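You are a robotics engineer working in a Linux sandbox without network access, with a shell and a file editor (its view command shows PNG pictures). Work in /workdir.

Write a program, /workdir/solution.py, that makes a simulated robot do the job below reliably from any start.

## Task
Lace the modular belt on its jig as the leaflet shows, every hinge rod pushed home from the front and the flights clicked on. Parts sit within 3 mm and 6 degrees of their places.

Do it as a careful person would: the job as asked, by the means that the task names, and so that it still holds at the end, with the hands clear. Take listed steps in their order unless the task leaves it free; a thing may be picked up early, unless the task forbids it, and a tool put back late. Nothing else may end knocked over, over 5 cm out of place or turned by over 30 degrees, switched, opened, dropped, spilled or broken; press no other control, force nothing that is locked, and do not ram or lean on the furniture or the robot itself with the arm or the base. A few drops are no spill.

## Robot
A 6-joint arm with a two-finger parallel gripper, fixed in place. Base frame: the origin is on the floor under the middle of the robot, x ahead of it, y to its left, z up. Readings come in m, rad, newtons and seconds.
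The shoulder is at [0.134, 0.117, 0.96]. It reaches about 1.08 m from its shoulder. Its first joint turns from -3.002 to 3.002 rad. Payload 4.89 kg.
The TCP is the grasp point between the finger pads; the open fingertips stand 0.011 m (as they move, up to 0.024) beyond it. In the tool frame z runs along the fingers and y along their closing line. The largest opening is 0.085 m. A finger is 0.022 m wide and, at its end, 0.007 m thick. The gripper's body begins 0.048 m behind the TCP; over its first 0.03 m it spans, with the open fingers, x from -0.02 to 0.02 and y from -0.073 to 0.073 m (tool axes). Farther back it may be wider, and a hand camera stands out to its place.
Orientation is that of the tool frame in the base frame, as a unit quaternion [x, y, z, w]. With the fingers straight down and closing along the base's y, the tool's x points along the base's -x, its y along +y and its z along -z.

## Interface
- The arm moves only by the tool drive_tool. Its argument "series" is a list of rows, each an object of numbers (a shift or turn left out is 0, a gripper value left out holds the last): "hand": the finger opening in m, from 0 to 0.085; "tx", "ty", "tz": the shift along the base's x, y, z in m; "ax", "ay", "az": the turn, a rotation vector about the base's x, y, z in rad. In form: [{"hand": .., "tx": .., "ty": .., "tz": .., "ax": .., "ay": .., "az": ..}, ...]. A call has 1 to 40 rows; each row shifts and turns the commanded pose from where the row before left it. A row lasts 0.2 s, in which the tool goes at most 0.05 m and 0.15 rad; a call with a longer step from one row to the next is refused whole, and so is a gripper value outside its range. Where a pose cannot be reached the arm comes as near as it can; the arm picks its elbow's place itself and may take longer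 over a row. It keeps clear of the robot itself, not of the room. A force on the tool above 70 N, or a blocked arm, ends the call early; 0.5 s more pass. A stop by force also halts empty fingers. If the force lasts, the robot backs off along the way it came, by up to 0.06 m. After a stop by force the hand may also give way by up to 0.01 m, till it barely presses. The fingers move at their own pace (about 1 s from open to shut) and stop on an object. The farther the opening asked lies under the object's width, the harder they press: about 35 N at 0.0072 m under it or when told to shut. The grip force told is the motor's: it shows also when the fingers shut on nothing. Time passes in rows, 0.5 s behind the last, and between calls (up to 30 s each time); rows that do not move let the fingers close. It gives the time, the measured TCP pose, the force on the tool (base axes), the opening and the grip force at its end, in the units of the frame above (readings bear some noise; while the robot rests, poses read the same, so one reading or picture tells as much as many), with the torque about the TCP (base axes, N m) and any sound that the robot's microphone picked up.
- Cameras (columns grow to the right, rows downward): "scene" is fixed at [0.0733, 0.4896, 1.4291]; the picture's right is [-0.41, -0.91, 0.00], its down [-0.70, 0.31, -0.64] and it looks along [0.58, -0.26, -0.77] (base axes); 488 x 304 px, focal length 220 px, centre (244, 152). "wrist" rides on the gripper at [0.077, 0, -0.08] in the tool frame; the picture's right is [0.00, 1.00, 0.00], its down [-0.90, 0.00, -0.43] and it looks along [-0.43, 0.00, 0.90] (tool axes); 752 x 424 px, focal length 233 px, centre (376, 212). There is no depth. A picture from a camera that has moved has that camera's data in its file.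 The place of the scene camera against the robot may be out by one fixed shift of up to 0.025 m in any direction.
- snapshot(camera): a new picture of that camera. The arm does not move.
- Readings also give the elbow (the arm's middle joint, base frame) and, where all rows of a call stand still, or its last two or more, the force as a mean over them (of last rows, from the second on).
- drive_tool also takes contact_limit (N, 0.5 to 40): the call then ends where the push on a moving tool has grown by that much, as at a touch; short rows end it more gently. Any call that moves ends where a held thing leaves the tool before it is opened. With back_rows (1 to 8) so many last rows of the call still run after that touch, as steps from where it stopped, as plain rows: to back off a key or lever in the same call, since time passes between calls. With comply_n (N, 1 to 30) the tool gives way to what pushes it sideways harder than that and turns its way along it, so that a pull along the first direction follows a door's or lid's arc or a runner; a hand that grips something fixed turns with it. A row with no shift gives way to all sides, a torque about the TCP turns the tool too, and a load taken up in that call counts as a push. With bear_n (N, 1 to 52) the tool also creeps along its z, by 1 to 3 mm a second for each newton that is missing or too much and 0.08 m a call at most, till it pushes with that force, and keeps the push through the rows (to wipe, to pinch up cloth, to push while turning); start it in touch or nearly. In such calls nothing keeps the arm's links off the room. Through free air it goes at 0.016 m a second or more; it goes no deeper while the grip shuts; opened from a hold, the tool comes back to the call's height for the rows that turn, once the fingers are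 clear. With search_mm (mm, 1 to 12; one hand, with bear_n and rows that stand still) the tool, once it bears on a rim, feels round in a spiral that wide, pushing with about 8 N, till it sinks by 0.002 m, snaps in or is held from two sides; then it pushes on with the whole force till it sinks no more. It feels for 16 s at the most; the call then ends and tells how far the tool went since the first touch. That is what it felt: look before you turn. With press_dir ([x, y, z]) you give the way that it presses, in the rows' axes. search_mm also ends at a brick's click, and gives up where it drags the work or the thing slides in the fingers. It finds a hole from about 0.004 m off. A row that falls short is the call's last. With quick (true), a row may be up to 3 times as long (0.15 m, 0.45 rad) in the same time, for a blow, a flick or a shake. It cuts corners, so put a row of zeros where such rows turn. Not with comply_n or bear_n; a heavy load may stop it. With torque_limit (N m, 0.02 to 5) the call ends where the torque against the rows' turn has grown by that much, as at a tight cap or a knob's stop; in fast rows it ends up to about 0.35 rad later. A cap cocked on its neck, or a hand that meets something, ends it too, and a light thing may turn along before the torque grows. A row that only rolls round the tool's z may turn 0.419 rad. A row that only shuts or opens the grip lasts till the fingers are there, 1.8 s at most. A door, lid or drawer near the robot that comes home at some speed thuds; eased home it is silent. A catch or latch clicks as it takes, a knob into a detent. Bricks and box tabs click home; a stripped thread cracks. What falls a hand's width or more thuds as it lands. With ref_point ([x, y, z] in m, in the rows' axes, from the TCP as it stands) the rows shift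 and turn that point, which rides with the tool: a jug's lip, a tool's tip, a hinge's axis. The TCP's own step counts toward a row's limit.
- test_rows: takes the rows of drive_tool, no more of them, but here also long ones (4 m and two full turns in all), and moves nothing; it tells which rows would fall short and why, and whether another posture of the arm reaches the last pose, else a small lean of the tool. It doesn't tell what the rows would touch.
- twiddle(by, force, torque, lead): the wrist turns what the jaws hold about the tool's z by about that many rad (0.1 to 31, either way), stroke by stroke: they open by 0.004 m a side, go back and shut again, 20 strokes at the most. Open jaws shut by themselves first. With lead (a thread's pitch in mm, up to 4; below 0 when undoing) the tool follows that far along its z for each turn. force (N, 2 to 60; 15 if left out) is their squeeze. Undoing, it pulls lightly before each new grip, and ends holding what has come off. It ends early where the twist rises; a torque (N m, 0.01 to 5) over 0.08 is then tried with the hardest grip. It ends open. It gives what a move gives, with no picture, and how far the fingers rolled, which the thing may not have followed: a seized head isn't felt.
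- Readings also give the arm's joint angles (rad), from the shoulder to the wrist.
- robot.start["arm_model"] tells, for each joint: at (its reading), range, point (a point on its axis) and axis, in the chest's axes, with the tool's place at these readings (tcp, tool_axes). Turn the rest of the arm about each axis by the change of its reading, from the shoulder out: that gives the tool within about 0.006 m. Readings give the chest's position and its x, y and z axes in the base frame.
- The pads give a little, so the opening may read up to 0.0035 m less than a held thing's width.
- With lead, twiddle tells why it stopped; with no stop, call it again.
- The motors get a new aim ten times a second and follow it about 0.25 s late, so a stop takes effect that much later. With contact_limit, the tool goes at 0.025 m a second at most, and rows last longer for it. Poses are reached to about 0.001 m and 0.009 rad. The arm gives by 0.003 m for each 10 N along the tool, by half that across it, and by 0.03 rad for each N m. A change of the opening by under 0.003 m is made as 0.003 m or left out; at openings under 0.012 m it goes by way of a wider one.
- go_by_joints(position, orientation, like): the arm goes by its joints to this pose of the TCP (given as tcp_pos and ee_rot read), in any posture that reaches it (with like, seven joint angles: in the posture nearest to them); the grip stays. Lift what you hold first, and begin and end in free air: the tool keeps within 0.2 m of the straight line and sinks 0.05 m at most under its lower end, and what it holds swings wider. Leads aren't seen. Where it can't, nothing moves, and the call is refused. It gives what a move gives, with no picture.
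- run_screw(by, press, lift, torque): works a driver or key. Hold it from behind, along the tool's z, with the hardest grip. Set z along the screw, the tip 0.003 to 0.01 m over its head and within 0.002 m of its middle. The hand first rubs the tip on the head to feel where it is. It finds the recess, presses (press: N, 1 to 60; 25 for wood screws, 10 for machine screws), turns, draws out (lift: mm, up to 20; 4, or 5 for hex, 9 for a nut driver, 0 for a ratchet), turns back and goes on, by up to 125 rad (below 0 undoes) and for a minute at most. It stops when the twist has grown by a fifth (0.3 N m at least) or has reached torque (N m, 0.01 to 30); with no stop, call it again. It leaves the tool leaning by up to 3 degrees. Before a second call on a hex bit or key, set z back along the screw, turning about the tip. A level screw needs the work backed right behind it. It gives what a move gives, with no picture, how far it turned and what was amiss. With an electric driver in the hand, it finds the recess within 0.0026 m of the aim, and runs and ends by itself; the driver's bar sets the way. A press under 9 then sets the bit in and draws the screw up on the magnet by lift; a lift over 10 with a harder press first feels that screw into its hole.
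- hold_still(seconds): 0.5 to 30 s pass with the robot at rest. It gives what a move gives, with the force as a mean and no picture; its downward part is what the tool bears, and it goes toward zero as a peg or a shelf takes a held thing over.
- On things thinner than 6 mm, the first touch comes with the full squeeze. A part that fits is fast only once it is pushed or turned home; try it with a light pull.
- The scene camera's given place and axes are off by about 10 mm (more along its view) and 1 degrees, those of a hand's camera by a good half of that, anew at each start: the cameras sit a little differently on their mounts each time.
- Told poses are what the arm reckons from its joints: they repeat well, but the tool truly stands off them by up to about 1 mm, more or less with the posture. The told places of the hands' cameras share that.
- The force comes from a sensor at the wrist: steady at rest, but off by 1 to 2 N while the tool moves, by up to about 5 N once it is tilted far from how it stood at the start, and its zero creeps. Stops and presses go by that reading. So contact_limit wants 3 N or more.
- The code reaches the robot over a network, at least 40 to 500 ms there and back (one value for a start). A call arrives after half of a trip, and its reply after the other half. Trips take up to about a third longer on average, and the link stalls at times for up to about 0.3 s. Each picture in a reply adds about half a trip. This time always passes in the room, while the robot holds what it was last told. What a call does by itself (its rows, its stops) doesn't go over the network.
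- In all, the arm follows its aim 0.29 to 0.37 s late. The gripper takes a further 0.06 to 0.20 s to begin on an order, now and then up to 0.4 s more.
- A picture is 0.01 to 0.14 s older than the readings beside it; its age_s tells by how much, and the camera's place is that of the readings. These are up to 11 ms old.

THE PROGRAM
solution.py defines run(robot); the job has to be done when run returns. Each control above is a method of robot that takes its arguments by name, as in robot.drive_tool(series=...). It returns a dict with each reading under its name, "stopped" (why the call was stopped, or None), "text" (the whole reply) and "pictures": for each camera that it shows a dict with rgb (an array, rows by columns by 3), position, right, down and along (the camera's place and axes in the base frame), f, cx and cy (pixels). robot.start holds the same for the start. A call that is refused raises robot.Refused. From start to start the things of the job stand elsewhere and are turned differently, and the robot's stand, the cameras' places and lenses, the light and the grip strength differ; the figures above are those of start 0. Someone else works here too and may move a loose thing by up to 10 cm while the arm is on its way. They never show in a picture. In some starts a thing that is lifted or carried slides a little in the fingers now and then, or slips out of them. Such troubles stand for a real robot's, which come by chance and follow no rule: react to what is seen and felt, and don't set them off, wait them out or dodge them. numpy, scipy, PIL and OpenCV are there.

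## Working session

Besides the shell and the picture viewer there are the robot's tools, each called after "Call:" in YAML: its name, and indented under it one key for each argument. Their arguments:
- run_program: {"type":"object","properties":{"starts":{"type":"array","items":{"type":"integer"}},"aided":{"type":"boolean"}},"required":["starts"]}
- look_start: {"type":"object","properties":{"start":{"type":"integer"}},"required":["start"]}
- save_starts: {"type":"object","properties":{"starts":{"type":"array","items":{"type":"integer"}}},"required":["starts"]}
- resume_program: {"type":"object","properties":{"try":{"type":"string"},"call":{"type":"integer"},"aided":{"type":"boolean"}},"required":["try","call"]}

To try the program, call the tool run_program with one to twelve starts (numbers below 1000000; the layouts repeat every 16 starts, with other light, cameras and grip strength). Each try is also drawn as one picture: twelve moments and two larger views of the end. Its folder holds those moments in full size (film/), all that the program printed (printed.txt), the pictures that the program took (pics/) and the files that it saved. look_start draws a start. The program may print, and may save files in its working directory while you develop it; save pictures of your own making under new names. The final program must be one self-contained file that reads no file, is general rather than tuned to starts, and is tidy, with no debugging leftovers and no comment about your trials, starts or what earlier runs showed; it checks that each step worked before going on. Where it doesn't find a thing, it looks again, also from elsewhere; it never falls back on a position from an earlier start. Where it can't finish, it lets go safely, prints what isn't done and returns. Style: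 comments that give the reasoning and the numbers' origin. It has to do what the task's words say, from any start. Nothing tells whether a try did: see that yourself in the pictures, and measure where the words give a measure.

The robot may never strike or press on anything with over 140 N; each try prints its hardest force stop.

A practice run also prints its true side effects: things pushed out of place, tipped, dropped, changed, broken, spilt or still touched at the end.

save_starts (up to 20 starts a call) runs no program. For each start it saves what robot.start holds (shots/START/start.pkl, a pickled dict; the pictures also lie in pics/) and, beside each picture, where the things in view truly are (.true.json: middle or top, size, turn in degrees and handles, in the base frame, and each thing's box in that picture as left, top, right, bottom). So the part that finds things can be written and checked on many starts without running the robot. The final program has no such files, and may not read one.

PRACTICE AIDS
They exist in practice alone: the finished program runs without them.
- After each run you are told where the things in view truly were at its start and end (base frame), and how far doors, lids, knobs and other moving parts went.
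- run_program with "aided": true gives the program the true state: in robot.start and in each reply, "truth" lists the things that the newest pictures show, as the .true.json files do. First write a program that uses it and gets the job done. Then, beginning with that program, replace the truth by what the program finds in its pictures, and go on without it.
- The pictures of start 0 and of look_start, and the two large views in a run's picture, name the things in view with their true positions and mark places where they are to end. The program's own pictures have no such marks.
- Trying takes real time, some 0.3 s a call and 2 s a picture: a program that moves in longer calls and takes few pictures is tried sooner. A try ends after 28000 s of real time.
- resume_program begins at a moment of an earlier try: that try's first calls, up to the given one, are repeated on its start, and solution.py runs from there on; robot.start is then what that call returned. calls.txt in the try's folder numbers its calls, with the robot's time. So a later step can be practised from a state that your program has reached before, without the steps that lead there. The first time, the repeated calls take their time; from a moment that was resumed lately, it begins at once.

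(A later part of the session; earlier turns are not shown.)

```bash
cd /workdir; cat src/d_cell.py
```

```text
# --------------------------------------------------------------------- knowing the bench

HEADROOM = 33  # mm; with a route's margin the hand passes over a standing flight it hasn't seen
SURE = 0.6     # the merit from which a sight counts; a clear one has 0.8 or more


class Part:
    """A part's pose and how sure that is; `studied` if it was measured from several sides."""

    def __init__(self, shape, T, quality=1.0, studied=False):
        self.shape, self.pose, self.quality, self.studied = shape, T, quality, studied

    @property
    def middle(self):
        return apply(self.pose, self.shape.middle)

    @property
    def upright(self):
        """Within a few degrees of the way in which it goes into the belt."""
        return abs(self.pose[2, 1]) < 0.1 if self.shape is ROD else self.pose[2, 2] > 0.997


def first_found(results):
    return next((result for result in results if result is not None), None)


class Cell:
    """The arm, its camera, and what they have found out about the bench."""

    def __init__(self, robot):
        self.robot, self.arm = robot, Arm(robot)
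        self.mount = np.eye(4)  # the wrist camera's true pose, from its told one
        self.jig = self.leaflet = None
        self.loose = []    # parts that lie about
        self.cradles = []  # poses of the rod rest's stretches
        self.belt = set()  # the entries of BELT that are in place
        self.ground = []   # points that are known to lie on the bench
        self.shunned = []  # points near which nothing is to be put down
        self.studies = 0   # how often a part was sought from several sides
        self.held = None   # the part in the fingers, with its pose in the tool frame

    @property
    def level(self):
        """The height of the bench top."""
        return BENCH_GUESS if self.jig is None else self.jig[2, 3] - BED_HEIGHT * MM

    def place(self, index):
        return self.jig @ BELT[index][1]

    def bench_spot(self, x, y):
        """A point on the bench top, given in the jig's frame (mm)."""
        return apply(self.jig, np.array([x, y, -BED_HEIGHT]) * MM)

    def laid(self):
        """The belt so far, as (shape, pose)."""
        return [(BELT[index][0], self.place(index)) for index in self.belt]

    def fixtures(self):
        """The jig, the belt so far and the leaflet, as (shape, pose)."""
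        solids = [] if self.jig is None else [(shape, self.jig) for shape in JIG]
        if self.leaflet is not None:
            solids += [(PLACARD, self.leaflet), (FOOT, self.leaflet @ inv(SHEET_LEAN))]
        return solids + self.laid()

    def solids(self, without=None):
        """All that is known to be on the bench."""
        return (self.fixtures() + [(CRADLE, T) for T in self.cradles]
                + [(part.shape, part.pose) for part in self.loose if part is not without])

    def obstacles(self, without=None, headroom=0):
        return Obstacles(self.level + headroom * MM, self.solids(without))

    def route(self, goals):
        """The way to the first of these tool poses that the arm can get to, or None."""
        obstacles, balls = self.obstacles(headroom=HEADROOM), hand_balls(self.arm.width)
        if self.held:
            balls = np.vstack([balls, part_balls(self.held.shape, self.held.pose)])
        return first_found(plan_route(self.arm.pose, goal, obstacles, balls) for goal in goals)

    def travel(self, goal):
        legs = self.route([goal])
        if legs is None:
            raise Trouble("there is no clear way for the arm")
        self.arm.follow(legs)

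    def look(self, slack=3):
        """A new wrist picture, with the hand masked out and `slack` pixels round it."""
        view = View(self.robot.snapshot(camera="wrist")["pictures"]["wrist"], self.mount)
        hand = [apply(self.arm.pose, piece) for piece in hand_pieces(self.arm.width)]
        view.blocked = grow(view.cover(hand), slack)
        return view

    def views(self, stations, slack=3):
        """Yields a picture from each station in reach; a station lists tool poses that will do."""
        for station in stations:
            legs = self.route(station)
            if legs:
                self.arm.follow(legs)
                yield self.look(slack)

    def station(self, x, y, z, heading=90, tilt=0):
        """A station in the jig's frame (mm and degrees); heading 90 looks to the back."""
        return [self.jig @ hand_down(np.array([x, y, z]) * MM, heading, tilt)]

    def survey(self):
        """Finds the jig and the leaflet, and calibrates the camera's mount."""
        self.arm.grip(WIDE)
        # Uncalibrated, the camera may see its own fingers 14 pixels from where they belong.
        self.jig = first_found(find_jig(view) for view in self.views(self.overviews(), 14))
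        if self.jig is None:
            raise Trouble("the jig is nowhere to be seen")
        self.locate_leaflet(14)
        self.calibrate()
        self.locate_leaflet()
        self.ground = [*apply(self.jig, PLATE.corners),
                       *apply(self.leaflet, grid((-212, 212), [0], [0]))]

    def overviews(self):
        """Stations from which to seek the jig: first toward the bench's wood, then all round.

        They keep to the robot's side of the bench, above the height of the leaflet.
        """
        scene = View(self.robot.start["pictures"]["scene"])
        wood = scene.on_level(np.argwhere(scene.pine)[:, ::-1], BENCH_GUESS) - SHOULDER
        wood = wood[np.hypot(*wood[:, :2].T) < 1.1]
        ahead = bearing(np.median(wood, 0)) if len(wood) else 0
        for tilt, aside in itertools.product((25, 10), (0, 25, -25, 60, -60, 100, -100)):
            spot = apply(turn(z=ahead + aside), [0.53, 0, 0.1]) + SHOULDER
            yield [hand_down(spot, ahead + aside, tilt)]

    def locate_leaflet(self, slack=3):
        """The leaflet is the one tall thing within the arm's reach."""
        stations = [self.station(x, -90, 220, tilt=35) for x in (0, -120, 120)]
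        seen = first_found(find_leaflet(view, self.jig) for view in self.views(stations, slack))
        if seen is None and self.leaflet is None:
            raise Trouble("the leaflet is nowhere to be seen")
        self.leaflet = self.leaflet if seen is None else seen

    def calibrate(self):
        """Fits the jig's pose and the camera's mount to close pictures from several sides.

        Turning the hand shows the mount's sideways errors, tilting it the one along the tool.
        """
        stations = [self.station(*station) for station in (
            (0, 0, 130, 90), (0, -10, 80, 90, 25), (-40, 0, 80, 180), (-20, 0, 80, 180, -25),
            (0, 20, 80, 90, -25), (20, 0, 80, 0, -25), (40, 0, 80, 0))]
        near = range(-21, 22, 3)
        combs = apply(self.jig, COMB_TOP) + grid(near, near, range(-15, 16, 5))
        yaws = bearing(self.jig[:, 0]) + np.arange(-3, 4)
        sights = [(view, spot_jig(view, combs, yaws)) for view in self.views(stations, 14)]
        sights = [(view, jig) for view, jig in sights if jig is not None]
        if len(sights) < 4:
            raise Trouble("the jig was seen from too few sides to calibrate the camera")
        # First the mount's shift alone: each sight of the jig is off by it, turned as the
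        # camera was. That brings all outlines near enough their edges for one joint fit.
        slopes = np.vstack([np.c_[np.eye(3), -view.camera[:3, :3]] for view, _ in sights])
        offsets = np.concatenate([jig[:3, 3] - self.jig[:3, 3] for _, jig in sights])
        moved = np.linalg.lstsq(np.vstack([slopes, 0.1 * np.eye(6)]), np.r_[offsets, np.zeros(6)],
                                rcond=None)[0]
        guess = pose(self.jig[:3, 3] + moved[:3]) @ turn(z=bearing(sights[0][1][:, 0]))
        for view, _ in sights:
            view.camera = view.camera @ pose(moved[3:])
        fit = Fit([layer for view, _ in sights for layer in jig_layers(view, guess)], guess, guess,
                  (10, 10, 10, 0.1, 0.1, 2), (6, 5, 4, 3, 2, 2, 1.5), (8, 8, 8, 1, 1, 1))
        if fit.support < 0.5:
            raise Trouble("the pictures of the jig do not agree")
        self.jig, self.mount = fit.pose, self.mount @ pose(moved[3:]) @ fit.mount

    def mask(self, view, solids, spare=2):
        """The pixels of the hand and of these solids, with some to spare."""
        pieces = [piece for shape, T in solids for piece in placed(shape, T)]
        return view.blocked | grow(view.cover(pieces), spare)

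    def hidden(self, view):
        """The pixels in which one picture cannot tell a loose part; the plate is dark and low."""
        return self.mask(view, [(shape, T) for shape, T in self.fixtures() if shape is not PLATE]
                         + [(part.shape, part.pose) for part in self.loose if part.studied])

    def missing(self, shape):
        """How many parts of this shape the belt still lacks."""
        return sum(BELT[index][0] is shape for index in range(len(BELT)) if index not in self.belt)

    def note_parts(self, view, shapes):
        """Adds the parts in this picture to the loose ones; the clearer sight of each counts."""
        def wanted(spot):
            # Farther off than 50 degrees from straight down, another station sees it better.
            off = spot - view.camera[:3, 3]
            return np.hypot(*off[:2]) < -1.2 * off[2] and np.linalg.norm(spot - SHOULDER) < 1.15

        hidden = self.hidden(view)
        for shape in shapes:
            for quality, T in find_parts(view, shape, self.level, hidden, wanted):
                part = Part(shape, T, quality)
                twins = [other for other in self.loose if other.shape is shape
                         and np.linalg.norm(other.middle - part.middle) < 22 * MM]
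                if all(other.quality < quality for other in twins):
                    self.loose = [other for other in self.loose if other not in twins] + [part]

    def take_stock(self):
        """Looks the bench over, outward from the jig, until all missing parts have been seen."""
        def best(shape):
            parts = [part for part in self.loose if part.shape is shape]
            return sorted(parts, key=lambda part: -part.quality)[:self.missing(shape)]

        shapes = [shape for shape in RESTS if self.missing(shape)]
        # One picture covers some 500 by 250 mm.
        spots = ((0, -40), (280, -60), (250, 150), (0, 150), (-270, 160), (-290, -40), (-480, 50),
                 (-450, 270), (-260, 350), (-130, 80), (130, 80), (300, 330), (480, 120),
                 (450, -130), (130, -160), (-140, -160))
        stations = (vantages(self.bench_spot(*spot), 250, bearing(self.jig[:, 1]), 15)
                    for spot in spots)
        for view in self.views(stations):
            self.note_parts(view, shapes)
            if all(sum(part.quality > SURE for part in best(shape)) == self.missing(shape)
                   for shape in shapes):
                break
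        self.loose = [part for shape in shapes for part in best(shape)]
        self.ground += [part.middle for part in self.loose if part.quality > 0.7]
        cradles = [part.pose for part in self.loose if part.shape is ROD and not part.studied
                   and part.middle[2] > self.level + 12 * MM]
        new = [T for T in cradles if not any(within(old, T, 8, 10) for old in self.cradles)]
        # Several rods that have all moved show that their rest has.
        if len(new) == len(cradles) > 1:
            self.cradles = cradles

    def inspect(self, part):
        """Measures a loose part afresh from where the hand is; it may have been moved."""
        view = self.look()
        hidden = self.hidden(view)
        fit = settle(view, part.shape, part.pose, hidden)
        sights = [(merit(view, part.shape, fit, hidden), fit.pose)]
        if sights[0][0] < 0.8:
            sights += find_parts(view, part.shape, self.level, hidden,
                                 lambda spot: np.hypot(*(spot - part.middle)[:2]) < 20 * MM)
        part.quality, T = max(sights, key=lambda sight: sight[0])
        if part.quality < SURE:
            raise Trouble(f"a {part.shape.name} is no longer where it was")
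        part.pose = tell_faces([view], T) if part.shape in MODULES else T

    def sunk(self, points):
        """How far (mm) each set of points reaches into the bench or the jig's bed."""
        local = apply(inv(self.jig), points)
        in_bed = np.minimum(local - BED.low, BED.high - local).min(-1)
        return np.maximum(in_bed, self.level - points[..., 2]).max(-1).clip(0) / MM

    def study(self, shape, spot):
        """Seeks a part within 90 mm of a spot from three sides; gives it, or None.

        A part that fell may lie any way up, on the jig or on other parts.
        """
        spot = np.r_[spot[:2], self.level + 20 * MM]
        # The leaflet has pictures of all the parts; bare steel passes for white.
        alike = [(other, T) for other, T in self.solids() if other.colour == shape.colour
                 or other in (PLACARD, FOOT) or (other is CRADLE and shape is STUDDED)]
        # Each study takes other sides than the last.
        self.studies += 1
        heading = bearing(spot - SHOULDER) + 40 * (self.studies % 3 - 1)
        stations = (vantages(spot, 170, heading + side, 30) for side in (0, 120, -120))
        sights = [(view, self.mask(view, alike, 1)) for view in self.views(stations)]
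        near = range(-90, 91, 4)
        cloud = spot + grid(near, near, range(-16, 50, 4))
        places = [self.place(index) for index in range(len(BELT))
                  if BELT[index][0] is shape and index not in self.belt]
        hints = [T for T in places if np.linalg.norm(T[:3, 3] - spot) < 90 * MM][:2]
        found = len(sights) > 1 and find_stray(sights, shape, cloud, self.sunk, hints)
        if not found or found[0] < 0.35:
            return None
        T = found[1]
        if shape in MODULES:
            T = tell_faces([view for view, _ in sights], T)
        if shape is ROD:
            # A rod looks the same however it is rolled; its x is taken to be level.
            across = unit(np.cross(T[:3, 1], UP + [1e-6, 0, 0]))
            T[:3, :3] = np.stack([across, T[:3, 1], np.cross(across, T[:3, 1])], 1)
        return Part(shape, T, studied=True)

    def restock(self):
        """After a trouble: studies the parts in doubt, then accounts for all the others."""
        def add(*parts):
            self.loose += [part for part in parts if part][:1]

        doubtful = [part for part in self.loose if part.quality < SURE]
        known = [part for part in self.loose if part not in doubtful]
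        self.loose = list(known)
        for part in doubtful:
            add(self.study(part.shape, part.middle))
        self.locate_leaflet()
        self.loose = [part for part in self.loose if part.studied]
        self.take_stock()
        # One picture will not do for a part that turns up at a new spot.
        for part in [part for part in self.loose if not part.studied]:
            if not any(old.shape is part.shape and look_alike(old.shape, old.pose, part.pose, 7)
                       for old in known):
                self.loose.remove(part)
                add(self.study(part.shape, part.middle), part.quality > 0.75 and part)
        hideouts = ([self.bench_spot(x, 0) for x in (0, -130, 130)]
                    + [T[:3, 3] for T in self.cradles[1::3]])
        for shape, spot in itertools.product(RESTS, hideouts):
            if sum(part.shape is shape for part in self.loose) < self.missing(shape):
                add(self.study(shape, spot))

    def seated(self, view, index):
        """How far a part of the belt lies from its place (mm), or None if it isn't seen there."""
        shape, place = BELT[index][0], self.place(index)
        over = [(BELT[other][0], self.place(other)) for other in self.belt
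                if other != index and BELT[other][0] is not ROD and shape is not FLIGHT]
        hidden = self.mask(view, over + [(COMB, self.jig)], 1)
        if shape is ROD:
            shape = HEAD
            fit = Fit([(view, shape, hidden)], place, place, (1, 4, 0.5, 0, 0, 0), (9, 6, 4, 2, 1.5))
        else:
            fit = Fit([(view, shape, hidden)], place, place, (1,) * 6, (3, 2, 1.5))
        filled, _, _ = agreement(view, shape, fit.pose, hidden)
        return fit.moved[:3] if filled > 0.6 and fit.support > 0.42 else None

    def sticks_up(self, view, index):
        """Whether a module's colour shows in the air over its ends, as when it is tipped.

        Its neighbours hide too much of its outline for a fit to tell that.
        """
        air = apply(self.place(index), grid(range(-24, 25, 2), (-27, 27), (18, 20, 22)))
        colour = view.colour(BELT[index][0].colour) * (self.mask(view, self.solids()) == 0)
        return view.lookup(colour > 0.5, air, 0).sum() >= 9
```

```bash
cd /workdir; cat src/e_hands.py
```

```text
# ----------------------------------------------------------------------- handling parts

HOVER = 43  # mm over a grasp: the part is in full view, and once lifted it clears the rest
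PLAY = 12 * MM  # by which the fingers open to set a part free
HOP = 4     # mm that a part may fall when it is set down; too little to make it bounce over
SNUG = 1.4  # mm that the fingers keep from other things; sight and arm err by about 1 mm
# One point for each mm2 of the faces that the pads can close on, along x and along y: a
# module's, then a flight's.
FACES = ((grid([0], range(-27, 28), (6, 7, 8)), grid(range(-11, 12), [0], range(1, 14))),
         (grid([0], range(-27, 28), range(1, 9)),
          hull(grid(range(-9, 10), [0], range(1, 9)), grid((-1, 0, 1), [0], range(9, 36)))))


class Grasp:
    """A way to take a part: the tool's pose, the way out, the opening before, the width held."""

    def __init__(self, tool, out, opening, width, cost):
        self.tool, self.hover = tool, pose(HOVER * MM * out) @ tool
        self.opening, self.width, self.cost = opening * MM, width * MM, cost


def pinch(tilt, lift, width, height):
    """The tool's pose over a thing `height` mm tall that stands on the origin, pads along y.

    The fingertips' lowest edge, when they are `width` mm apart, stays `lift` mm over the origin,
    and what the pads have beside the thing is centred on it.
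    """
    attitude = hand_down((0, 0, 0), 0, tilt)
    pad = apply(attitude, grid(range(-11, 12), [0], finger_length(width * MM) - np.arange(30)))
    lowest = pad[:, 2].min()
    x, y, _ = pad[pad[:, 2] < lowest + np.clip(height - lift, 0.1, 12) * MM].mean(0)
    return pose([-x, -y, lift * MM - lowest]) @ attitude


def holds(part, direct):
    """Where a part can be pinched: (its axis to close along, width, point, lifts, cost), in mm.

    The lifts are heights of the fingertips over the part's lowest point.
    """
    if part.shape is ROD:
        # For the belt, the pads' front edge stays 1.5 mm short of the head's face, so that the
        # head meets the belt first.
        if direct:
            return [(0, 11.2, (0, -12.5, 0), (-1.4, 2), 0)]
        return [(0, 11.2, (0, -6, 0), (-1.4, 2, 4.5), 0), (0, 5.6, (0, 22, 0), (-2.5, 0), 10)]
    # A lift of 8 clears the jig's plate. A standing flight is held by the upper half of its
    # foot, which keeps the fingertips off the rods' heads later.
    lifts = (4.5 if part.shape is FLIGHT and part.upright else 2.2, 8)
    ways = [(1, 56, 0)]
    if not direct:
        ways += [(0, 19.7 if part.shape is FLIGHT else 54, 10)]
    if part.upright:
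        return [(axis, width, (0, 0, 7), lifts, cost) for axis, width, cost in ways]
    # Held nearer its top, a part that is turned upright reaches the bench before the fingers.
    return [(axis, width, (0, 0, rise), lifts + (5, 11, 15, 24), cost + rise / 4)
            for axis, width, cost in ways for rise in (7, 12, 16, 20)]


def bite(part, axis, width, tool):
    """How much of a module's or flight's face the pads cover when they close along an axis (mm2).

    A round knuckle counts as 3 mm wide; pads that cover little of it ride up or fall in a gap.
    """
    x, _, z = apply(inv(tool) @ part.pose, FACES[part.shape is FLIGHT][axis]).T / MM
    return np.sum((abs(x) < 10) & (abs(z - finger_length(width * MM) + 19) < 18))


def grasps(part, direct):
    """Ways to take a part, the best first.

    The direct ones come from straight above and suit the belt. The others may lean, so as to
    reach farther or to turn the part over, or take it by other faces.
    """
    tilts = [0] if direct else (-70, -64, -50, -42, -34, -25, -13, 0, 13, 25, 34, 40)
    # A rod goes into the belt with the camera on its head's side.
    sides = [-1] if direct and part.shape is ROD else (1, -1)
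    found = []
    for axis, width, point, lifts, cost in holds(part, direct):
        line, spot = part.pose[:3, axis], apply(part.pose, np.array(point) * MM)
        if abs(line[2]) > 0.75:
            continue
        line = unit(line * [1, 1, abs(line[2]) > 0.05])  # less slope is the sight's scatter
        out = unit(UP - line * line[2])
        heights = (apply(part.pose, part.shape.corners) - spot) @ out / MM
        low, high = (-width / 2, width / 2) if part.shape is ROD else (min(heights), max(heights))
        frame = pose(spot + low * MM * out)
        for side, tilt, lift in itertools.product(sides, tilts, lifts):
            if lift < high - low - 4:
                frame[:3, :3] = np.stack([np.cross(side * line, out), side * line, out], 1)
                tool = frame @ pinch(tilt, lift, width, high - low)
                if part.shape is not ROD and bite(part, axis, width, tool) < 50:
                    continue
                price = cost + abs(tilt) / 5 + 2 * lift + abs(Posture(tool).roll) / 10
                found += [Grasp(tool, out, width + play, width, price - play / 4)
                          for play in ((11, 6) if part.shape is ROD else (16, 7))]
    return sorted(found, key=lambda grasp: grasp.cost)


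def fits(obstacles, tool, hover, openings):
    """Whether the hand can come from the hover to this pose, and open and shut there."""
    return Posture(tool).possible and all(
        obstacles.room(T, hand_balls(opening)) > SNUG
        for T in (tool, hover, (tool + hover) / 2) for opening in openings)


def release(part, grasp, rest):
    """The tool's pose that sets a part down in this rest, and how far (mm) it has to fall.

    It falls where the hand would touch the bench first.
    """
    tool = rest @ inv(part.pose) @ grasp.tool
    lowest = min((apply(tool, hand[:, :3])[:, 2] - hand[:, 3]).min()
                 for hand in (hand_balls(grasp.width), hand_balls(grasp.width + PLAY))) / MM
    fall = max(0, SNUG + 0.1 - lowest)
    return raised(tool, fall), fall


class Hands(Cell):
    """Taking parts up and putting them down."""

    def usable_grasps(self, part, obstacles, direct):
        return (grasp for grasp in grasps(part, direct)
                if fits(obstacles, grasp.tool, grasp.hover, (grasp.opening, grasp.width)))

    def direct_grasp(self, part, obstacles):
        """A grasp with which the part can go straight to the belt, or None."""
        return first_found(self.usable_grasps(part, obstacles, True)) if part.upright else None

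    def on_bench(self, spot):
        """Whether a spot lies among points that are known to be on the bench."""
        bounds = cv2.convexHull(np.float32(self.ground)[:, :2].copy())
        return cv2.pointPolygonTest(bounds, spot[:2].tolist(), False) > 0

    def free_spots(self, part):
        """Places on the bench with room for a part and the open fingers, the nearest first."""
        others = Obstacles(0, self.solids(without=part) + [(WORKROOM, self.jig)])
        spots = [self.bench_spot(x, y) for x in range(-440, 441, 40) for y in range(-140, 221, 40)]
        spots = [spot for spot in spots if self.on_bench(spot)
                 and others.gap(np.r_[spot, 58 * MM][None]) > 0
                 and all(np.linalg.norm(spot - point) > 0.15 for point in self.shunned)
                 and Posture(hand_down(spot + 0.15 * UP, bearing(spot))).possible]
        return sorted(spots, key=lambda spot: np.linalg.norm(spot - part.middle))

    def can_go_on(self, part, obstacles):
        """Whether a part that lies so can go to the belt, or else be righted in one move."""
        if part.upright:
            return self.direct_grasp(part, obstacles) is not None
        rests = [rest for rest in RESTS[part.shape] if comes_to_lie(part.shape, rest)[2, 2] > 0.99]
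        return any(min(release(part, grasp, rest)[1] for rest in rests) < HOP
                   and fits(obstacles, grasp.tool, grasp.hover, (grasp.opening, grasp.width))
                   for grasp in grasps(part, False))

    def plan_landing(self, part, choices, most, picky=True):
        """Where to set a part down, taken with one of these grasps and falling `most` mm at most.

        Gives (grasp, the tool's pose, the part as it will lie), or None.
        """
        obstacles = self.obstacles(without=part)
        useful = functools.cache(lambda end: not picky or self.can_go_on(end, obstacles))
        yaws = bearing(self.jig[:, 0]) + np.array([0, 30, -30, 60, -60, 90])
        frames = [pose(spot) @ turn(z=yaw + back) for spot, yaw, back
                  in itertools.product(self.free_spots(part)[:12], yaws, (0, 180))]
        for rest in RESTS[part.shape][:1 if part.upright else None]:
            ends = [Part(part.shape, frame @ comes_to_lie(part.shape, rest)) for frame in frames]
            for grasp in choices:
                tool, fall = release(part, grasp, rest)
                for frame, end in zip(frames, ends) if fall < most else ():
                    if fits(obstacles, frame @ tool, raised(frame @ tool, HOVER),
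                            [grasp.width + PLAY]) and useful(end):
                        return grasp, frame @ tool, end
        return None

    def plan_grasp(self, part):
        """How to take a part (None if it can't be), and whether it can go straight to the belt.

        One that lies too far off, hemmed in or on its side is first set down somewhere better.
        """
        obstacles = self.obstacles(without=part)
        grasp = self.direct_grasp(part, obstacles)
        if grasp:
            return grasp, True
        usable = list(self.usable_grasps(part, obstacles, False))
        landing = first_found(self.plan_landing(part, usable, most) for most in (HOP, 2 * HOP))
        return landing and landing[0], False

    def plan_drag(self, part):
        """The tool's pose with shut fingertips on a part and a clear way to draw it, or None."""
        obstacles, balls = self.obstacles(without=part), hand_balls(0)
        beside = Obstacles(0, self.solids(without=part))
        body = part_balls(part.shape, part.pose)
        top = np.r_[part.middle[:2], apply(part.pose, part.shape.pieces[0])[:, 2].max()]
        outward = bearing(top - SHOULDER)
        for length, veer in itertools.product((90, 50), (0, 25, -25, 50, -50, 90, -90, 135, -135)):
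            way = apply(turn(z=outward + veer), [-length * MM, 0, 0])
            steps = np.linspace(0, 1, 7)[:, None] * way
            gaps = [beside.gap(body + np.r_[step, 0]) for step in steps]
            if min(gaps) < min(gaps[0], 4) - 0.5 or gaps[-1] < 20 or not self.on_bench(top + way):
                continue
            for tilt, aside in itertools.product((0, 15, 25, 34, 42, 50), (0, 20, -20, 45, -45)):
                tool = pose(top) @ turn(z=outward + aside) @ pinch(tilt, 0, 0, 0)
                if fits(obstacles, tool, raised(tool, HOVER), [0]) and all(
                        obstacles.room(pose(step) @ tool, balls) > SNUG for step in steps):
                    return tool, way
        return None

    def drag(self, part):
        """Slides a part along under the fingertips, which hold better than the bench does."""
        if not part.studied:
            self.travel(raised(self.plan_drag(part)[0], HOVER))
            self.inspect(part)
        plan = self.plan_drag(part)
        if plan:
            tool, way = plan
            self.travel(raised(tool, HOVER))
            self.arm.grip(0)
            self.arm.feel(raised(tool, -15), 4, 2)
            self.arm.drive(rows_between(pose(), pose(way), 5), bear_n=8, press_dir=(-UP).tolist())
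            self.arm.move(raised(self.arm.pose, HOVER))
            self.arm.grip(WIDE)
            part.pose, part.studied = pose(way) @ part.pose, False
            self.inspect(part)

    def pick(self, part):
        """Takes a part up; True if it is held so that it can go straight to the belt."""
        for looks in range(3):
            grasp, direct = self.plan_grasp(part)
            if grasp is None:
                part.quality = 0
                raise Trouble(f"there is no room to take a {part.shape.name}")
            if looks and within(grasp.hover, self.arm.pose, 10, 10):
                break
            self.travel(grasp.hover)
            self.arm.grip(grasp.opening)
            if part.studied or looks == 2:
                break
            self.inspect(part)
        part.quality = 0  # should the grasp fail, the part is not as it seemed
        self.arm.grip(grasp.opening)
        self.arm.move(grasp.hover, 1.2)
        if self.arm.feel(grasp.tool, 5, 4) > 2.5:
            self.arm.move(grasp.hover)
            raise Trouble(f"the fingers met something on their way to a {part.shape.name}")
        self.arm.move(grasp.tool, 1.2)
        # Asked for 7.2 mm under the width, the jaws press their hardest. Were they told to
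        # shut, they would swing down onto a part that slipped out.
        self.arm.grip(max(0, grasp.width - 9 * MM))
        if abs(self.arm.width - grasp.width) > 3 * MM:
            self.let_go(grasp.opening)
            raise Trouble(f"the fingers did not close on the {part.shape.name} as they should")
        self.arm.holds = self.arm.width
        # The pads centre the part and square it up, but along them it stays where it lay.
        x, _, z = misfit(self.arm.pose, grasp.tool)[0]
        self.held = Part(part.shape, shift(x, 0, z) @ inv(grasp.tool) @ part.pose)
        self.loose.remove(part)
        aside = self.sidestep(part, (grasp.hover - grasp.tool)[:3, 3])
        self.arm.move(aside @ grasp.tool)
        self.arm.move(aside @ grasp.hover)
        return direct

    def sidestep(self, part, lift):
        """The shift that draws a part from under the belt's edge, or a rod out of its hinge.

        Lifted where it lies, it would tip a module up.
        """
        belt = Obstacles(0, [(BOUNDS, T) for shape, T in self.solids(part) if shape in MODULES])
        across = misfit(self.jig, pose(part.middle))[0][1]
        corners = apply(part.pose, part.shape.corners)
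        swept = np.vstack([corners + share * lift for share in np.linspace(0.2, 1, 9)])
        for mm in range(0, 65, 8) if part.studied and (part.shape is ROD or abs(across) > 28) else ():
            step = np.sign(across) * mm * MM * self.jig[:3, 1]
            if belt.gap(np.c_[swept + step, np.zeros(len(swept))]) > 3:
                return pose(step)
        return pose()

    def check_held(self):
        """Looks whether the part still sits in the fingers as it was taken, or has merely sunk.

        One picture tells the part's pitch between the pads only to some 3 degrees, which is
        worse than the grasp does; so a free fit counts only where it is clearly the better.
        """
        view, tool, shape = self.look(), self.arm.pose, self.held.shape
        # The camera looks along the gap between the fingers, so they hide nothing of it.
        layers = [(view, shape, np.zeros_like(view.blocked))]
        guess, pads = tool @ self.held.pose, tool @ shift(z=15)
        steady = max((Fit(layers, guess, pads, (0.2, 0.2, 1.5, 0.1, 0.1, 0.3), (4, 3, 2, 1.5),
                          start=(0, 0, z, 0, 0, 0)) for z in (0, 6)), key=lambda fit: fit.count)
        slid = max((Fit(layers, guess, pads, (2, 0.3, 6, 0.3, 12, 0.5), start=(x, 0, z, 0, pitch, 0))
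                    for x, z, pitch in ((0, 0, 0), (5, 0, 0), (-5, 0, 0), (0, 6, 0),
                                        (0, 2, 12), (0, 2, -12))), key=lambda fit: fit.count)
        self.fits = steady, slid
        if slid.count < 1.25 * steady.count + 10 and steady.support > 0.35:
            self.held.pose = inv(tool) @ steady.pose
            return
        if slid.support > 0.35:
            self.held.pose = inv(tool) @ slid.pose
        raise Trouble(f"a {shape.name} has slid in the fingers")

    def let_go(self, opening):
        self.arm.grip(opening)
        self.held = None
        self.arm.move(raised(self.arm.pose, HOVER))

    def put_down(self):
        """Sets the held part down on a free spot, upright if the arm can manage that."""
        part = Part(self.held.shape, self.arm.pose @ self.held.pose)
        hold = Grasp(self.arm.pose, UP, 0, self.arm.width / MM, 0)
        landing = first_found(self.plan_landing(part, [hold], 3 * HOP, picky)
                              for picky in (True, False))
        if landing is None:
            raise Trouble(f"there is no room to put a {part.shape.name} down")
        _, tool, end = landing
        self.travel(raised(tool, HOVER + 3))
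        if self.arm.feel(raised(tool, -1), 4, 2) > 15:
            self.shunned.append(end.middle)
            raise Trouble("something lies on the spot that was free")
        self.let_go(hold.width + PLAY)
        self.loose.append(end)

    def make_room(self, part):
        """Helps a part that no grasp gets at: drags it out, or else takes its neighbour away."""
        if self.plan_drag(part):
            return self.drag(part)
        gaps = {other: np.linalg.norm(other.middle - part.middle) for other in self.loose
                if other is not part}
        neighbour = first_found(other for other in sorted(gaps, key=gaps.get)
                                if gaps[other] < 0.16 and self.plan_grasp(other)[0])
        if neighbour is None:
            part.quality = 0
            raise Trouble(f"a {part.shape.name} lies where the fingers cannot get at it")
        self.shunned.append(part.middle)
        self.pick(neighbour)
        self.put_down()

    def move_away(self, part):
        if self.plan_grasp(part)[0] is None:
            self.make_room(part)
        self.pick(part)
        self.put_down()

    def free_hand(self):
        """Leaves the hand empty, open and up; a part that it lost is noted as in doubt."""
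        if self.held and not self.arm.holds:
            self.loose.append(Part(self.held.shape, self.arm.pose @ self.held.pose, 0))
            self.held = None
        if self.arm.pose[2, 3] < self.level + 0.11:
            self.arm.move(raised(self.arm.pose, 20 if self.held else HOVER))
        if self.held:
            self.put_down()
        self.arm.grip(WIDE)
```

```bash
cd /workdir; cat src/f_job.py; cat dev/hook.py; cat dev/tr.sh dev/lg.sh dev/ed.py
```

```text
# ------------------------------------------------------------------------------- the job

class Job(Hands):
    """The leaflet's steps. Each leaves the hand empty and clear, or raises Trouble."""

    def approach(self, place, lead):
        """Brings the held part to `lead` (a shift) from its place; gives the tool's goal."""
        self.travel(lead @ place @ inv(self.held.pose))
        self.check_held()
        return place @ inv(self.held.pose)

    def lay_module(self, index):
        goal = self.approach(self.place(index), shift(z=32))
        # From 14 mm up, its knuckles run between those of the last module.
        self.arm.move(raised(goal, 17), 0.5)
        if self.arm.feel(raised(goal, -4), 6, 1) - 4 > 1.8:
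            self.arm.search(-UP, 10)
        if self.arm.pose[2, 3] - goal[2, 3] > 2.5 * MM:
            self.arm.move(raised(goal, 32))
            raise Trouble("a module does not go down over its tooth")
        self.let_go(68 * MM)

    def push_rod(self, index):
        inward = self.jig[:3, 1]
        # The rod is 56 mm long, so its point starts 4 mm before the belt.
        back = pose(-60 * MM * inward)
        goal = self.approach(self.place(index), raised(back, 28))
        if self.arm.feel(back @ goal, 5, 4) > 2.5:
            raise Trouble("something lies before the belt")
        self.arm.move(back @ goal, 0.5)
        short = self.arm.feel(pose(8 * MM * inward) @ goal, 35, 2) - 8
        if short > 3:
            self.arm.move(back @ goal)
            raise Trouble("a rod does not go through its hinge")
        self.let_go(22 * MM)

    def click_flight(self, index):
        # A flight is the same either way round.
        place = min((self.place(index), self.place(index) @ turn(z=180)),
                    key=lambda T: abs(Posture(T @ inv(self.held.pose)).roll))
        goal = self.approach(place, shift(z=25))
        snaps = self.arm.snaps
        self.arm.move(raised(goal, 9), 0.5)
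        self.arm.feel(raised(goal, -14), 35, 1)
        if self.arm.snaps == snaps:
            self.arm.move(raised(goal, 25))
            raise Trouble("a flight does not click on")
        self.let_go(64 * MM)

    def press_home(self, index, out):
        """Pushes a rod or flight that stands `out` mm off its place with the shut fingertips."""
        if BELT[index][0] is ROD:
            # The fingers' narrow edge, 11 mm from the TCP, meets the end of the head.
            way, face = self.jig[:3, 1], shift(y=-12.8 - 11, z=-7)
        else:
            way, face = -UP, shift(z=37)
        home = self.place(index) @ face @ turn(z=90) @ pinch(0, 0, 0, 0)
        ready = pose(-(out + 6) * MM * way) @ home
        self.arm.grip(0)
        self.travel(raised(ready, 25))
        if self.arm.feel(ready, 5, 4) > 2.5:
            raise Trouble("something lies in the fingers' way")
        short = self.arm.feel(pose(10 * MM * way) @ home, 35, 1.5) - 10
        self.arm.move(ready)
        self.arm.move(raised(ready, 70))
        self.arm.grip(WIDE)
        if short > 2:
            raise Trouble(f"a {BELT[index][0].name} does not go home")

    def nearly_home(self, part, index):
        """How far (mm) a loose part stands off this place, if a push will do; else None."""
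        shape, place = BELT[index][0], self.place(index)
        off, _ = misfit(place, part.pose)
        out, most = (-off[1], 50) if shape is ROD else (off[2], 7 if shape is FLIGHT else 2)
        slid = place @ (shift(y=-out) if shape is ROD else shift(z=out))
        same_way_up = shape is ROD or part.pose[2, 2] > 0
        if (part.shape is shape and same_way_up and -2 < out < most
                and look_alike(shape, slid, part.pose, 3)):
            return max(out, 0)
        return None

    def fetch(self, index):
        """Gets a part for this place into the fingers, held so that it can be set."""
        shape, place = BELT[index][0], self.place(index)[:3, 3]
        for _ in range(8):
            parts = [part for part in self.loose if part.shape is shape]
            if not parts:
                raise Trouble(f"no {shape.name} is to be seen")
            parts.sort(key=lambda part: (not part.studied,
                                         not self.direct_grasp(part, self.obstacles(part)),
                                         np.linalg.norm(part.middle - place)))
            part = first_found(part for part in parts if self.plan_grasp(part)[0])
            if part is None:
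                self.make_room(parts[0])
            elif self.pick(part):
                return
            else:
                self.put_down()
        raise Trouble(f"a {shape.name} cannot be got the right way into the fingers")

    def clear_jig(self):
        """Takes away what has fallen on the jig, against the belt or where the hand must work."""
        for part, index in itertools.product(list(self.loose), range(7)):
            if index not in self.belt and self.nearly_home(part, index) is not None:
                self.loose.remove(part)
                self.belt.add(index)
        # A module that is out of its place has to be free of its rods before it is laid anew.
        for index in sorted(self.belt):
            if BELT[index][0] is ROD and not {index - 7, index - 6} <= self.belt:
                self.belt.remove(index)
                self.loose.append(Part(ROD, self.place(index), studied=True))
                self.move_away(self.loose[-1])
        room, belt = Obstacles(0, [(WORKROOM, self.jig)]), Obstacles(0, self.laid())
        for part in list(self.loose):
            body = part_balls(part.shape, part.pose)
            cradled = part.shape is ROD and not part.studied
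            if (part in self.loose and not cradled
                    and (room.gap(body) < 0 or part.studied and belt.gap(body) < 15)
                    and all(self.nearly_home(part, index) is None for index in range(len(BELT)))):
                self.move_away(part)

    def fit_part(self, index):
        shape = BELT[index][0]
        # A part that slipped out just over its place may have all but fallen into it.
        for part in self.loose:
            out = self.nearly_home(part, index)
            if out is not None:
                part.quality = 0
                self.press_home(index, out)
                self.loose.remove(part)
                self.belt.add(index)
                return
        self.fetch(index)
        {ROD: self.push_rod, FLIGHT: self.click_flight}.get(shape, self.lay_module)(index)
        if self.seated(self.look(), index) is None:
            self.loose.append(Part(shape, self.place(index), 0))
            raise Trouble(f"a {shape.name} is not seen in its place")
        self.belt.add(index)

    def check_belt(self):
        """Looks the belt over; pushes back a rod that has crept out, and notes what is amiss."""
        if not self.belt:
            return
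        self.arm.grip(WIDE)
        views = list(self.views(self.station(x, -5, 95, tilt=10) for x in (-65, 65)))
        amiss = [index for index in range(7)
                 if index in self.belt and any(self.sticks_up(view, index) for view in views)]
        # A flight hides its module; it would not sit in its own place if that did not.
        covered = {2 * (index - 13) + 1 for index in (13, 14, 15) if index in self.belt
                   or any(self.nearly_home(part, index) is not None for part in self.loose)}
        for index in sorted(self.belt - covered - set(amiss)):
            nearest = sorted(views, key=lambda view: np.linalg.norm(
                view.camera[:3, 3] - self.place(index)[:3, 3]))
            off = first_found(self.seated(view, index) for view in nearest)
            if off is None:
                amiss.append(index)
            elif BELT[index][0] is ROD and off[1] < -1.5:
                self.press_home(index, -off[1])
        for index in amiss:
            self.belt.remove(index)
            self.loose.append(Part(BELT[index][0], self.place(index), 0))
        if amiss:
            raise Trouble(f"a {BELT[amiss[0]][0].name} has come out of its place")

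    def lace(self):
        """Does what is left of the leaflet's three steps, and checks the belt after each."""
        self.clear_jig()
        self.check_belt()
        for index in range(len(BELT)):
            if index not in self.belt:
                self.fit_part(index)
                if index in (6, 12, 15):
                    self.check_belt()

    def withdraw(self):
        """Ends with the hand empty, open and well above the bench."""
        try:
            self.free_hand()
        except Trouble:
            if self.held:
                # No free spot can be reached: the part is lowered till it touches something.
                self.arm.feel(raised(self.arm.pose, -250), 4, 4)
                self.let_go(min(WIDE, self.arm.width + PLAY))
        if self.jig is not None:
            self.travel(self.station(0, -100, 180)[0])


def run(robot):
    job = Job(robot)
    problem = None
    # Each round takes up the work where the last one's trouble left it. A round that set no
    # new part is a failure; after five such in a row, looking again is not going to help.
    failures = most = 0
    while failures < 5:
        try:
            if job.ground:
                job.free_hand()
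                job.restock()
            else:
                job.survey()
                job.take_stock()
            job.lace()
            problem = None
            break
        except (Trouble, robot.Refused) as trouble:
            problem = trouble
            print(f"Looking again: {trouble}.")
            failures = 1 if len(job.belt) > most else failures + 1
            most = max(most, len(job.belt))
    try:
        job.withdraw()
    except (Trouble, robot.Refused) as trouble:
        print(f"The arm could not be drawn back: {trouble}.")
    if problem is None:
        print("Done: seven modules are laid, six rods are home and three flights are clicked on.")
    else:
        lacking = [f"{job.missing(shape)} x {shape.name}" for shape in RESTS if job.missing(shape)]
        print(f"Not done: {problem}. Not in place: {', '.join(lacking) or 'a last check'}.")


# ======================================================= practice only: logging and state
import pickle, time, traceback, json as _json
np.set_printoptions(suppress=True, linewidth=200, precision=2)
NAMES = {'plain belt module': PLAIN, 'studded belt module': STUDDED, 'hinge rod': ROD, 'belt flight': FLIGHT}
SHAPES = {s.name: s for s in RESTS}
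LOG = dict(calls=0, pics=0, truth=None, job=None, depth=0)

LOGFILE = open('log.txt', 'w')
def say(*a):
    print(f"[{LOG['calls']}]" + '  ' * LOG['depth'], *a, flush=True, file=LOGFILE)

def jrel(T):
    job = LOG['job']
    if job is None or job.jig is None:
        return f"{T[:3, 3] * 1e3}"
    L = inv(job.jig) @ T
    return f"{(L[:3, 3] * 1e3).round(1)}"

class Spy:
    def __init__(self, robot):
        self.r, self.start = robot, robot.start
    def snapshot(self, camera):
        r = self.r.snapshot(camera=camera); LOG['calls'] += 1; LOG['pics'] += 1
        if 'truth' in r: LOG['truth'] = r['truth']
        job = LOG['job']
        if job is not None:
            pickle.dump(dict(state=state_of(job), tool=job.arm.pose, width=job.arm.width, truth=r.get('truth'),
                             pic={k: v for k, v in r['pictures'][camera].items() if k != 'rgb'}, n=LOG['pics']), open(f"s{LOG['calls']:03d}.pkl", 'wb'))
        say('snap')
        return r
    def drive_tool(self, series, **kw):
        r = self.r.drive_tool(series=series, **kw); LOG['calls'] += 1
        extra = [l for l in r['text'].split('\n') if l.split(':')[0] not in ('t', 'tcp_pos', 'ee_rot', 'force', 'ft_torque', 'grip_width', 'grasp_force', 'joint angles', 'elbow', 'chest position', 'chest axes', 'truth', 'mean force', "joints allow a turn about the tool's z of")]
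        T = pose(r['tcp_pos']); job = LOG['job']
        F = np.array(r['force']) if job is None or job.jig is None else np.array(r['force']) @ job.jig[:3, :3]
        say(f"drive{len(series)} {kw or ''} t={r['t']} p={jrel(T)} F={F.round(1)} w={r['grip_width'] * 1e3:.1f}/{r['grasp_force']}", ' | '.join(extra).replace(': the force on the tool changed by as much as was asked; the commanded pose now lies on the row\'s line, as far along as the tool got', '')[:400], '')
        return r
    def __getattr__(self, k):
        return getattr(self.r, k)

def state_of(job):
    d = {k: v for k, v in job.__dict__.items() if k not in ('robot', 'arm', 'loose', 'held', 'fits')}
    d['loose'] = [(p.shape.name, p.pose, p.quality, p.studied) for p in job.loose]
    d['held'] = job.held and (job.held.shape.name, job.held.pose, job.held.quality)
    return d

def restore(job, d):
    job.__dict__.update(d)
    job.loose = [Part(SHAPES[n], *r) for n, *r in d['loose']]
    job.held = d['held'] and Part(SHAPES[d['held'][0]], *d['held'][1:])

def versus(part):
    th = LOG['truth']
    if th is None: return ''
    th = th['things'] if isinstance(th, dict) else th
    o = min([t for t in th if NAMES.get(t['name']) is part.shape], key=lambda t: np.linalg.norm(t['centre'] - part.middle), default=None)
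    return '' if o is None else f"err {(part.middle - o['centre']) * 1e3} yaw {(bearing(part.pose[:, 1]) - 90 - o['yaw'] + 180) % 360 - 180:.1f} tilt {o.get('tilt')}"

def tell(part):
    return f"{part.shape.name} q={part.quality:.2f} at {jrel(pose(part.middle))} yaw {bearing(part.pose[:, 1]) - 90:.1f} tilt {np.arccos(np.clip(part.pose[2, 2], -1, 1)) / DEG:.0f}"

def trace(cls, name, after=None):
    if not hasattr(cls, name): return
    f = getattr(cls, name)
    def g(self, *a, **k):
        say('>', name, *[tell(x) if isinstance(x, Part) else x for x in a if isinstance(x, (int, float, str, Part))]); LOG['depth'] += 1
        before = self.held.pose.copy() if getattr(self, 'held', None) else None
        t0 = time.process_time()
        try:
            out = f(self, *a, **k)
            if after: after(self, out, before, *a)
            return out
        except Trouble as e:
            say('!! Trouble in', name, ':', e); raise
        finally:
            LOG['depth'] -= 1
    setattr(cls, name, g)

def _held(s, o, before, *a):
    if s.held:
        d = s.held.pose @ inv(before); c = apply(before, s.held.shape.middle)
        P = Part(s.held.shape, s.arm.pose @ s.held.pose)
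        say(f"held q={s.held.quality:.2f} moved {(apply(d, c) - c) * 1e3} rot {rotvec(d) / DEG}", versus(P))
trace(Job, 'calibrate', lambda s, o, b: say('jig', s.jig[:3, 3] * 1e3, bearing(s.jig[:, 0]), 'mount', s.mount[:3, 3] * 1e3, rotvec(s.mount) / DEG))
trace(Job, 'locate_leaflet', lambda s, o, b, *a: say('leaflet', jrel(s.leaflet), bearing(s.leaflet[:, 0])))
trace(Job, 'take_stock', lambda s, o, b, *a: [say(tell(p)) for p in s.loose])
trace(Job, 'inspect', lambda s, o, b, p, *a: say(tell(p), versus(p)))
_st = Job.study
def _study(self, shape, spot):
    say('> study', shape.name, jrel(pose(spot))); LOG['depth'] += 1
    try: p = _st(self, shape, spot)
    finally: LOG['depth'] -= 1
    say('  studied:', LOG.get('stray'), *([tell(p), versus(p)] if p else ['NOTHING'])); return p
Job.study = _study
_fs = find_stray
def find_stray(*a):
    r = _fs(*a); LOG['stray'] = r and round(float(r[0]), 2); return r
_se = Job.seated
def _seated(self, view, index):
    r = _se(self, view, index)
    if r is None or np.linalg.norm(r) > 1.5: say('seated', index, r)
    return r
Job.seated = _seated
_ch = Job.check_held
def _check_held(self):
    try:
        _ch(self)
    finally:
        a, b = self.fits
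        say(f"held: steady {a.count}/{a.support:.2f} {a.moved} slid {b.count}/{b.support:.2f} {b.moved}", versus(Part(self.held.shape, self.arm.pose @ self.held.pose)))
Job.check_held = _check_held
for _n in ('survey', 'pick', 'lay_module', 'push_rod', 'click_flight', 'fit_part', 'let_go', 'restage', 'put_down', 'drag', 'make_room', 'check_belt', 'free_hand', 'restock', 'press_home', 'clear_jig', 'withdraw', 'move_away'):
    trace(Job, _n)
_init = Job.__init__
def _new_init(self, robot):
    _init(self, robot); LOG['job'] = self
Job.__init__ = _new_init
_run = run
def run(robot):
    t0 = time.process_time()
    global print
    _p = print; print = lambda *a, **k: _p(*a, **k) if 'file' in k else say('PRINT', *a)
    try:
        try: _run(Spy(robot))
        finally: print = _p
    except Exception:
        say(traceback.format_exc()); print(traceback.format_exc()[-100:])
    print('cpu', round(time.process_time() - t0), 'pics', LOG['pics'], 'belt', LOG['job'] and len(LOG['job'].belt))
#!/bin/sh
# innermost troubles of each try of a run
for d in /workdir/runs/$1_start*; do echo "== $(basename $d)"; python3 - $d <<'PY'
import sys,re
L=open(sys.argv[1]+'/log.txt').read().split('\n'); last=None; part=''; n=0
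for i,l in enumerate(L):
    if '> fit_part' in l or '> fit' in l: part=l.split()[-1]
    m=re.match(r'\[(\d+)\].*!! Trouble in (\w+) : (.*)',l)
    if m and (m[1],m[3])!=last:
        last=(m[1],m[3]); n+=1
        p=next((re.search(r'p=\[.*?\]',x)[0] for x in L[i::-1] if 'p=[' in x),'')
        if n<=8: print(f' [{m[1]}] #{part} {m[2]}: {m[3][:60]} {re.sub(" +"," ",p)}')
    if '> drag' in l: print(' ',re.sub(' +',' ',l)[:90])
PY
done
#!/bin/sh
# dev/lg.sh RUN START FROM TO [all]: the log between two calls; without "all" no drive/snap lines
awk -v a=$3 -v b=$4 -v all="$5" '{ n=$0; sub(/^\[/,"",n); sub(/\].*/,"",n); n=n+0; if (n>=a && n<=b && (all!="" || ($0 !~ /drive[0-9]/ && $0 !~ /snap$/))) print }' /workdir/runs/$1_start$2/log.txt | sed 's/  */ /g' | cut -c1-220
def sub(p,a,b):
    s=open(p).read(); assert s.count(a)==1,(p,s.count(a),a); open(p,'w').write(s.replace(a,b))
def cut(p,a,b,new):
    s=open(p).read(); assert s.count(a)==1,(p,a); i=s.index(a); j=s.index(b,i+1) if b else len(s); open(p,'w').write(s[:i]+new+s[j:])
A,B,C,D,E,F=['/workdir/src/'+f for f in ('a_models.py','b_vision.py','c_arm.py','d_cell.py','e_hands.py','f_job.py')]
H='/workdir/dev/hook.py'
```

```bash
cd /workdir; dev/tr.sh 024; grep -n "held up\|joint 3\|out of reach" runs/024_start*/log.txt | cut -c1-520 | head -20
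```

```text
== 024_start100
 [124] #6 pick: there is no room to take a plain module p=[-263.2 322. 43.6]
 [134] #6 take_stock: the arm was held up on its way p=[-240.7 303.5 127.8]
== 024_start101
 [289] #15 click_flight: a flight does not click on p=[80.2 0.1 64.9]
== 024_start102
== 024_start103
 [67] #1 inspect: a studded module is no longer where it was p=[-216.7 109.1 40.8]
  [346] > drag flight q=0.92 at [173.8 64.7 -13.9] yaw -72.7 tilt 90
 [356] #15 inspect: a flight is no longer where it was p=[263.9 61.6 48.3]
== 024_start96
 [219] #11 push_rod: a part slipped out of the fingers p=[ 176.9 -129.6 55.8]
 [302] #13 click_flight: a part slipped out of the fingers p=[64. 25. 64.5]
== 024_start97
 [35] #0 inspect: a plain module is no longer where it was p=[-79. 81.5 40.6]
 [80] #1 lay_module: a studded module has slid in the fingers p=[-80.6 -0.6 54.1]
== 024_start98
  [142] > drag plain module q=0.89 at [-222. 247.7 -16.9] yaw -3.9 tilt 0
  [152] > drag plain module q=0.93 at [-194.8 162.6 -18.1] yaw -3.7 tilt 0
== 024_start99
runs/024_start100/log.txt:217:[134]     drive29  t=314.5 p=[-240.7  303.5  127.8] F=[ 1.  -0.   0.2] w=85.2/0.0 out of reach, approached as far as the arm can: row 2 (row 2: joint 3 at its end (1 is at the shoulder); short by 0.01 m and 0.0 rad) 
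runs/024_start100/log.txt:218:[134]     !! Trouble in take_stock : the arm was held up on its way
runs/024_start100/log.txt:219:[134]   !! Trouble in restock : the arm was held up on its way
runs/024_start100/log.txt:220:[134] PRINT Looking again: the arm was held up on its way.
```

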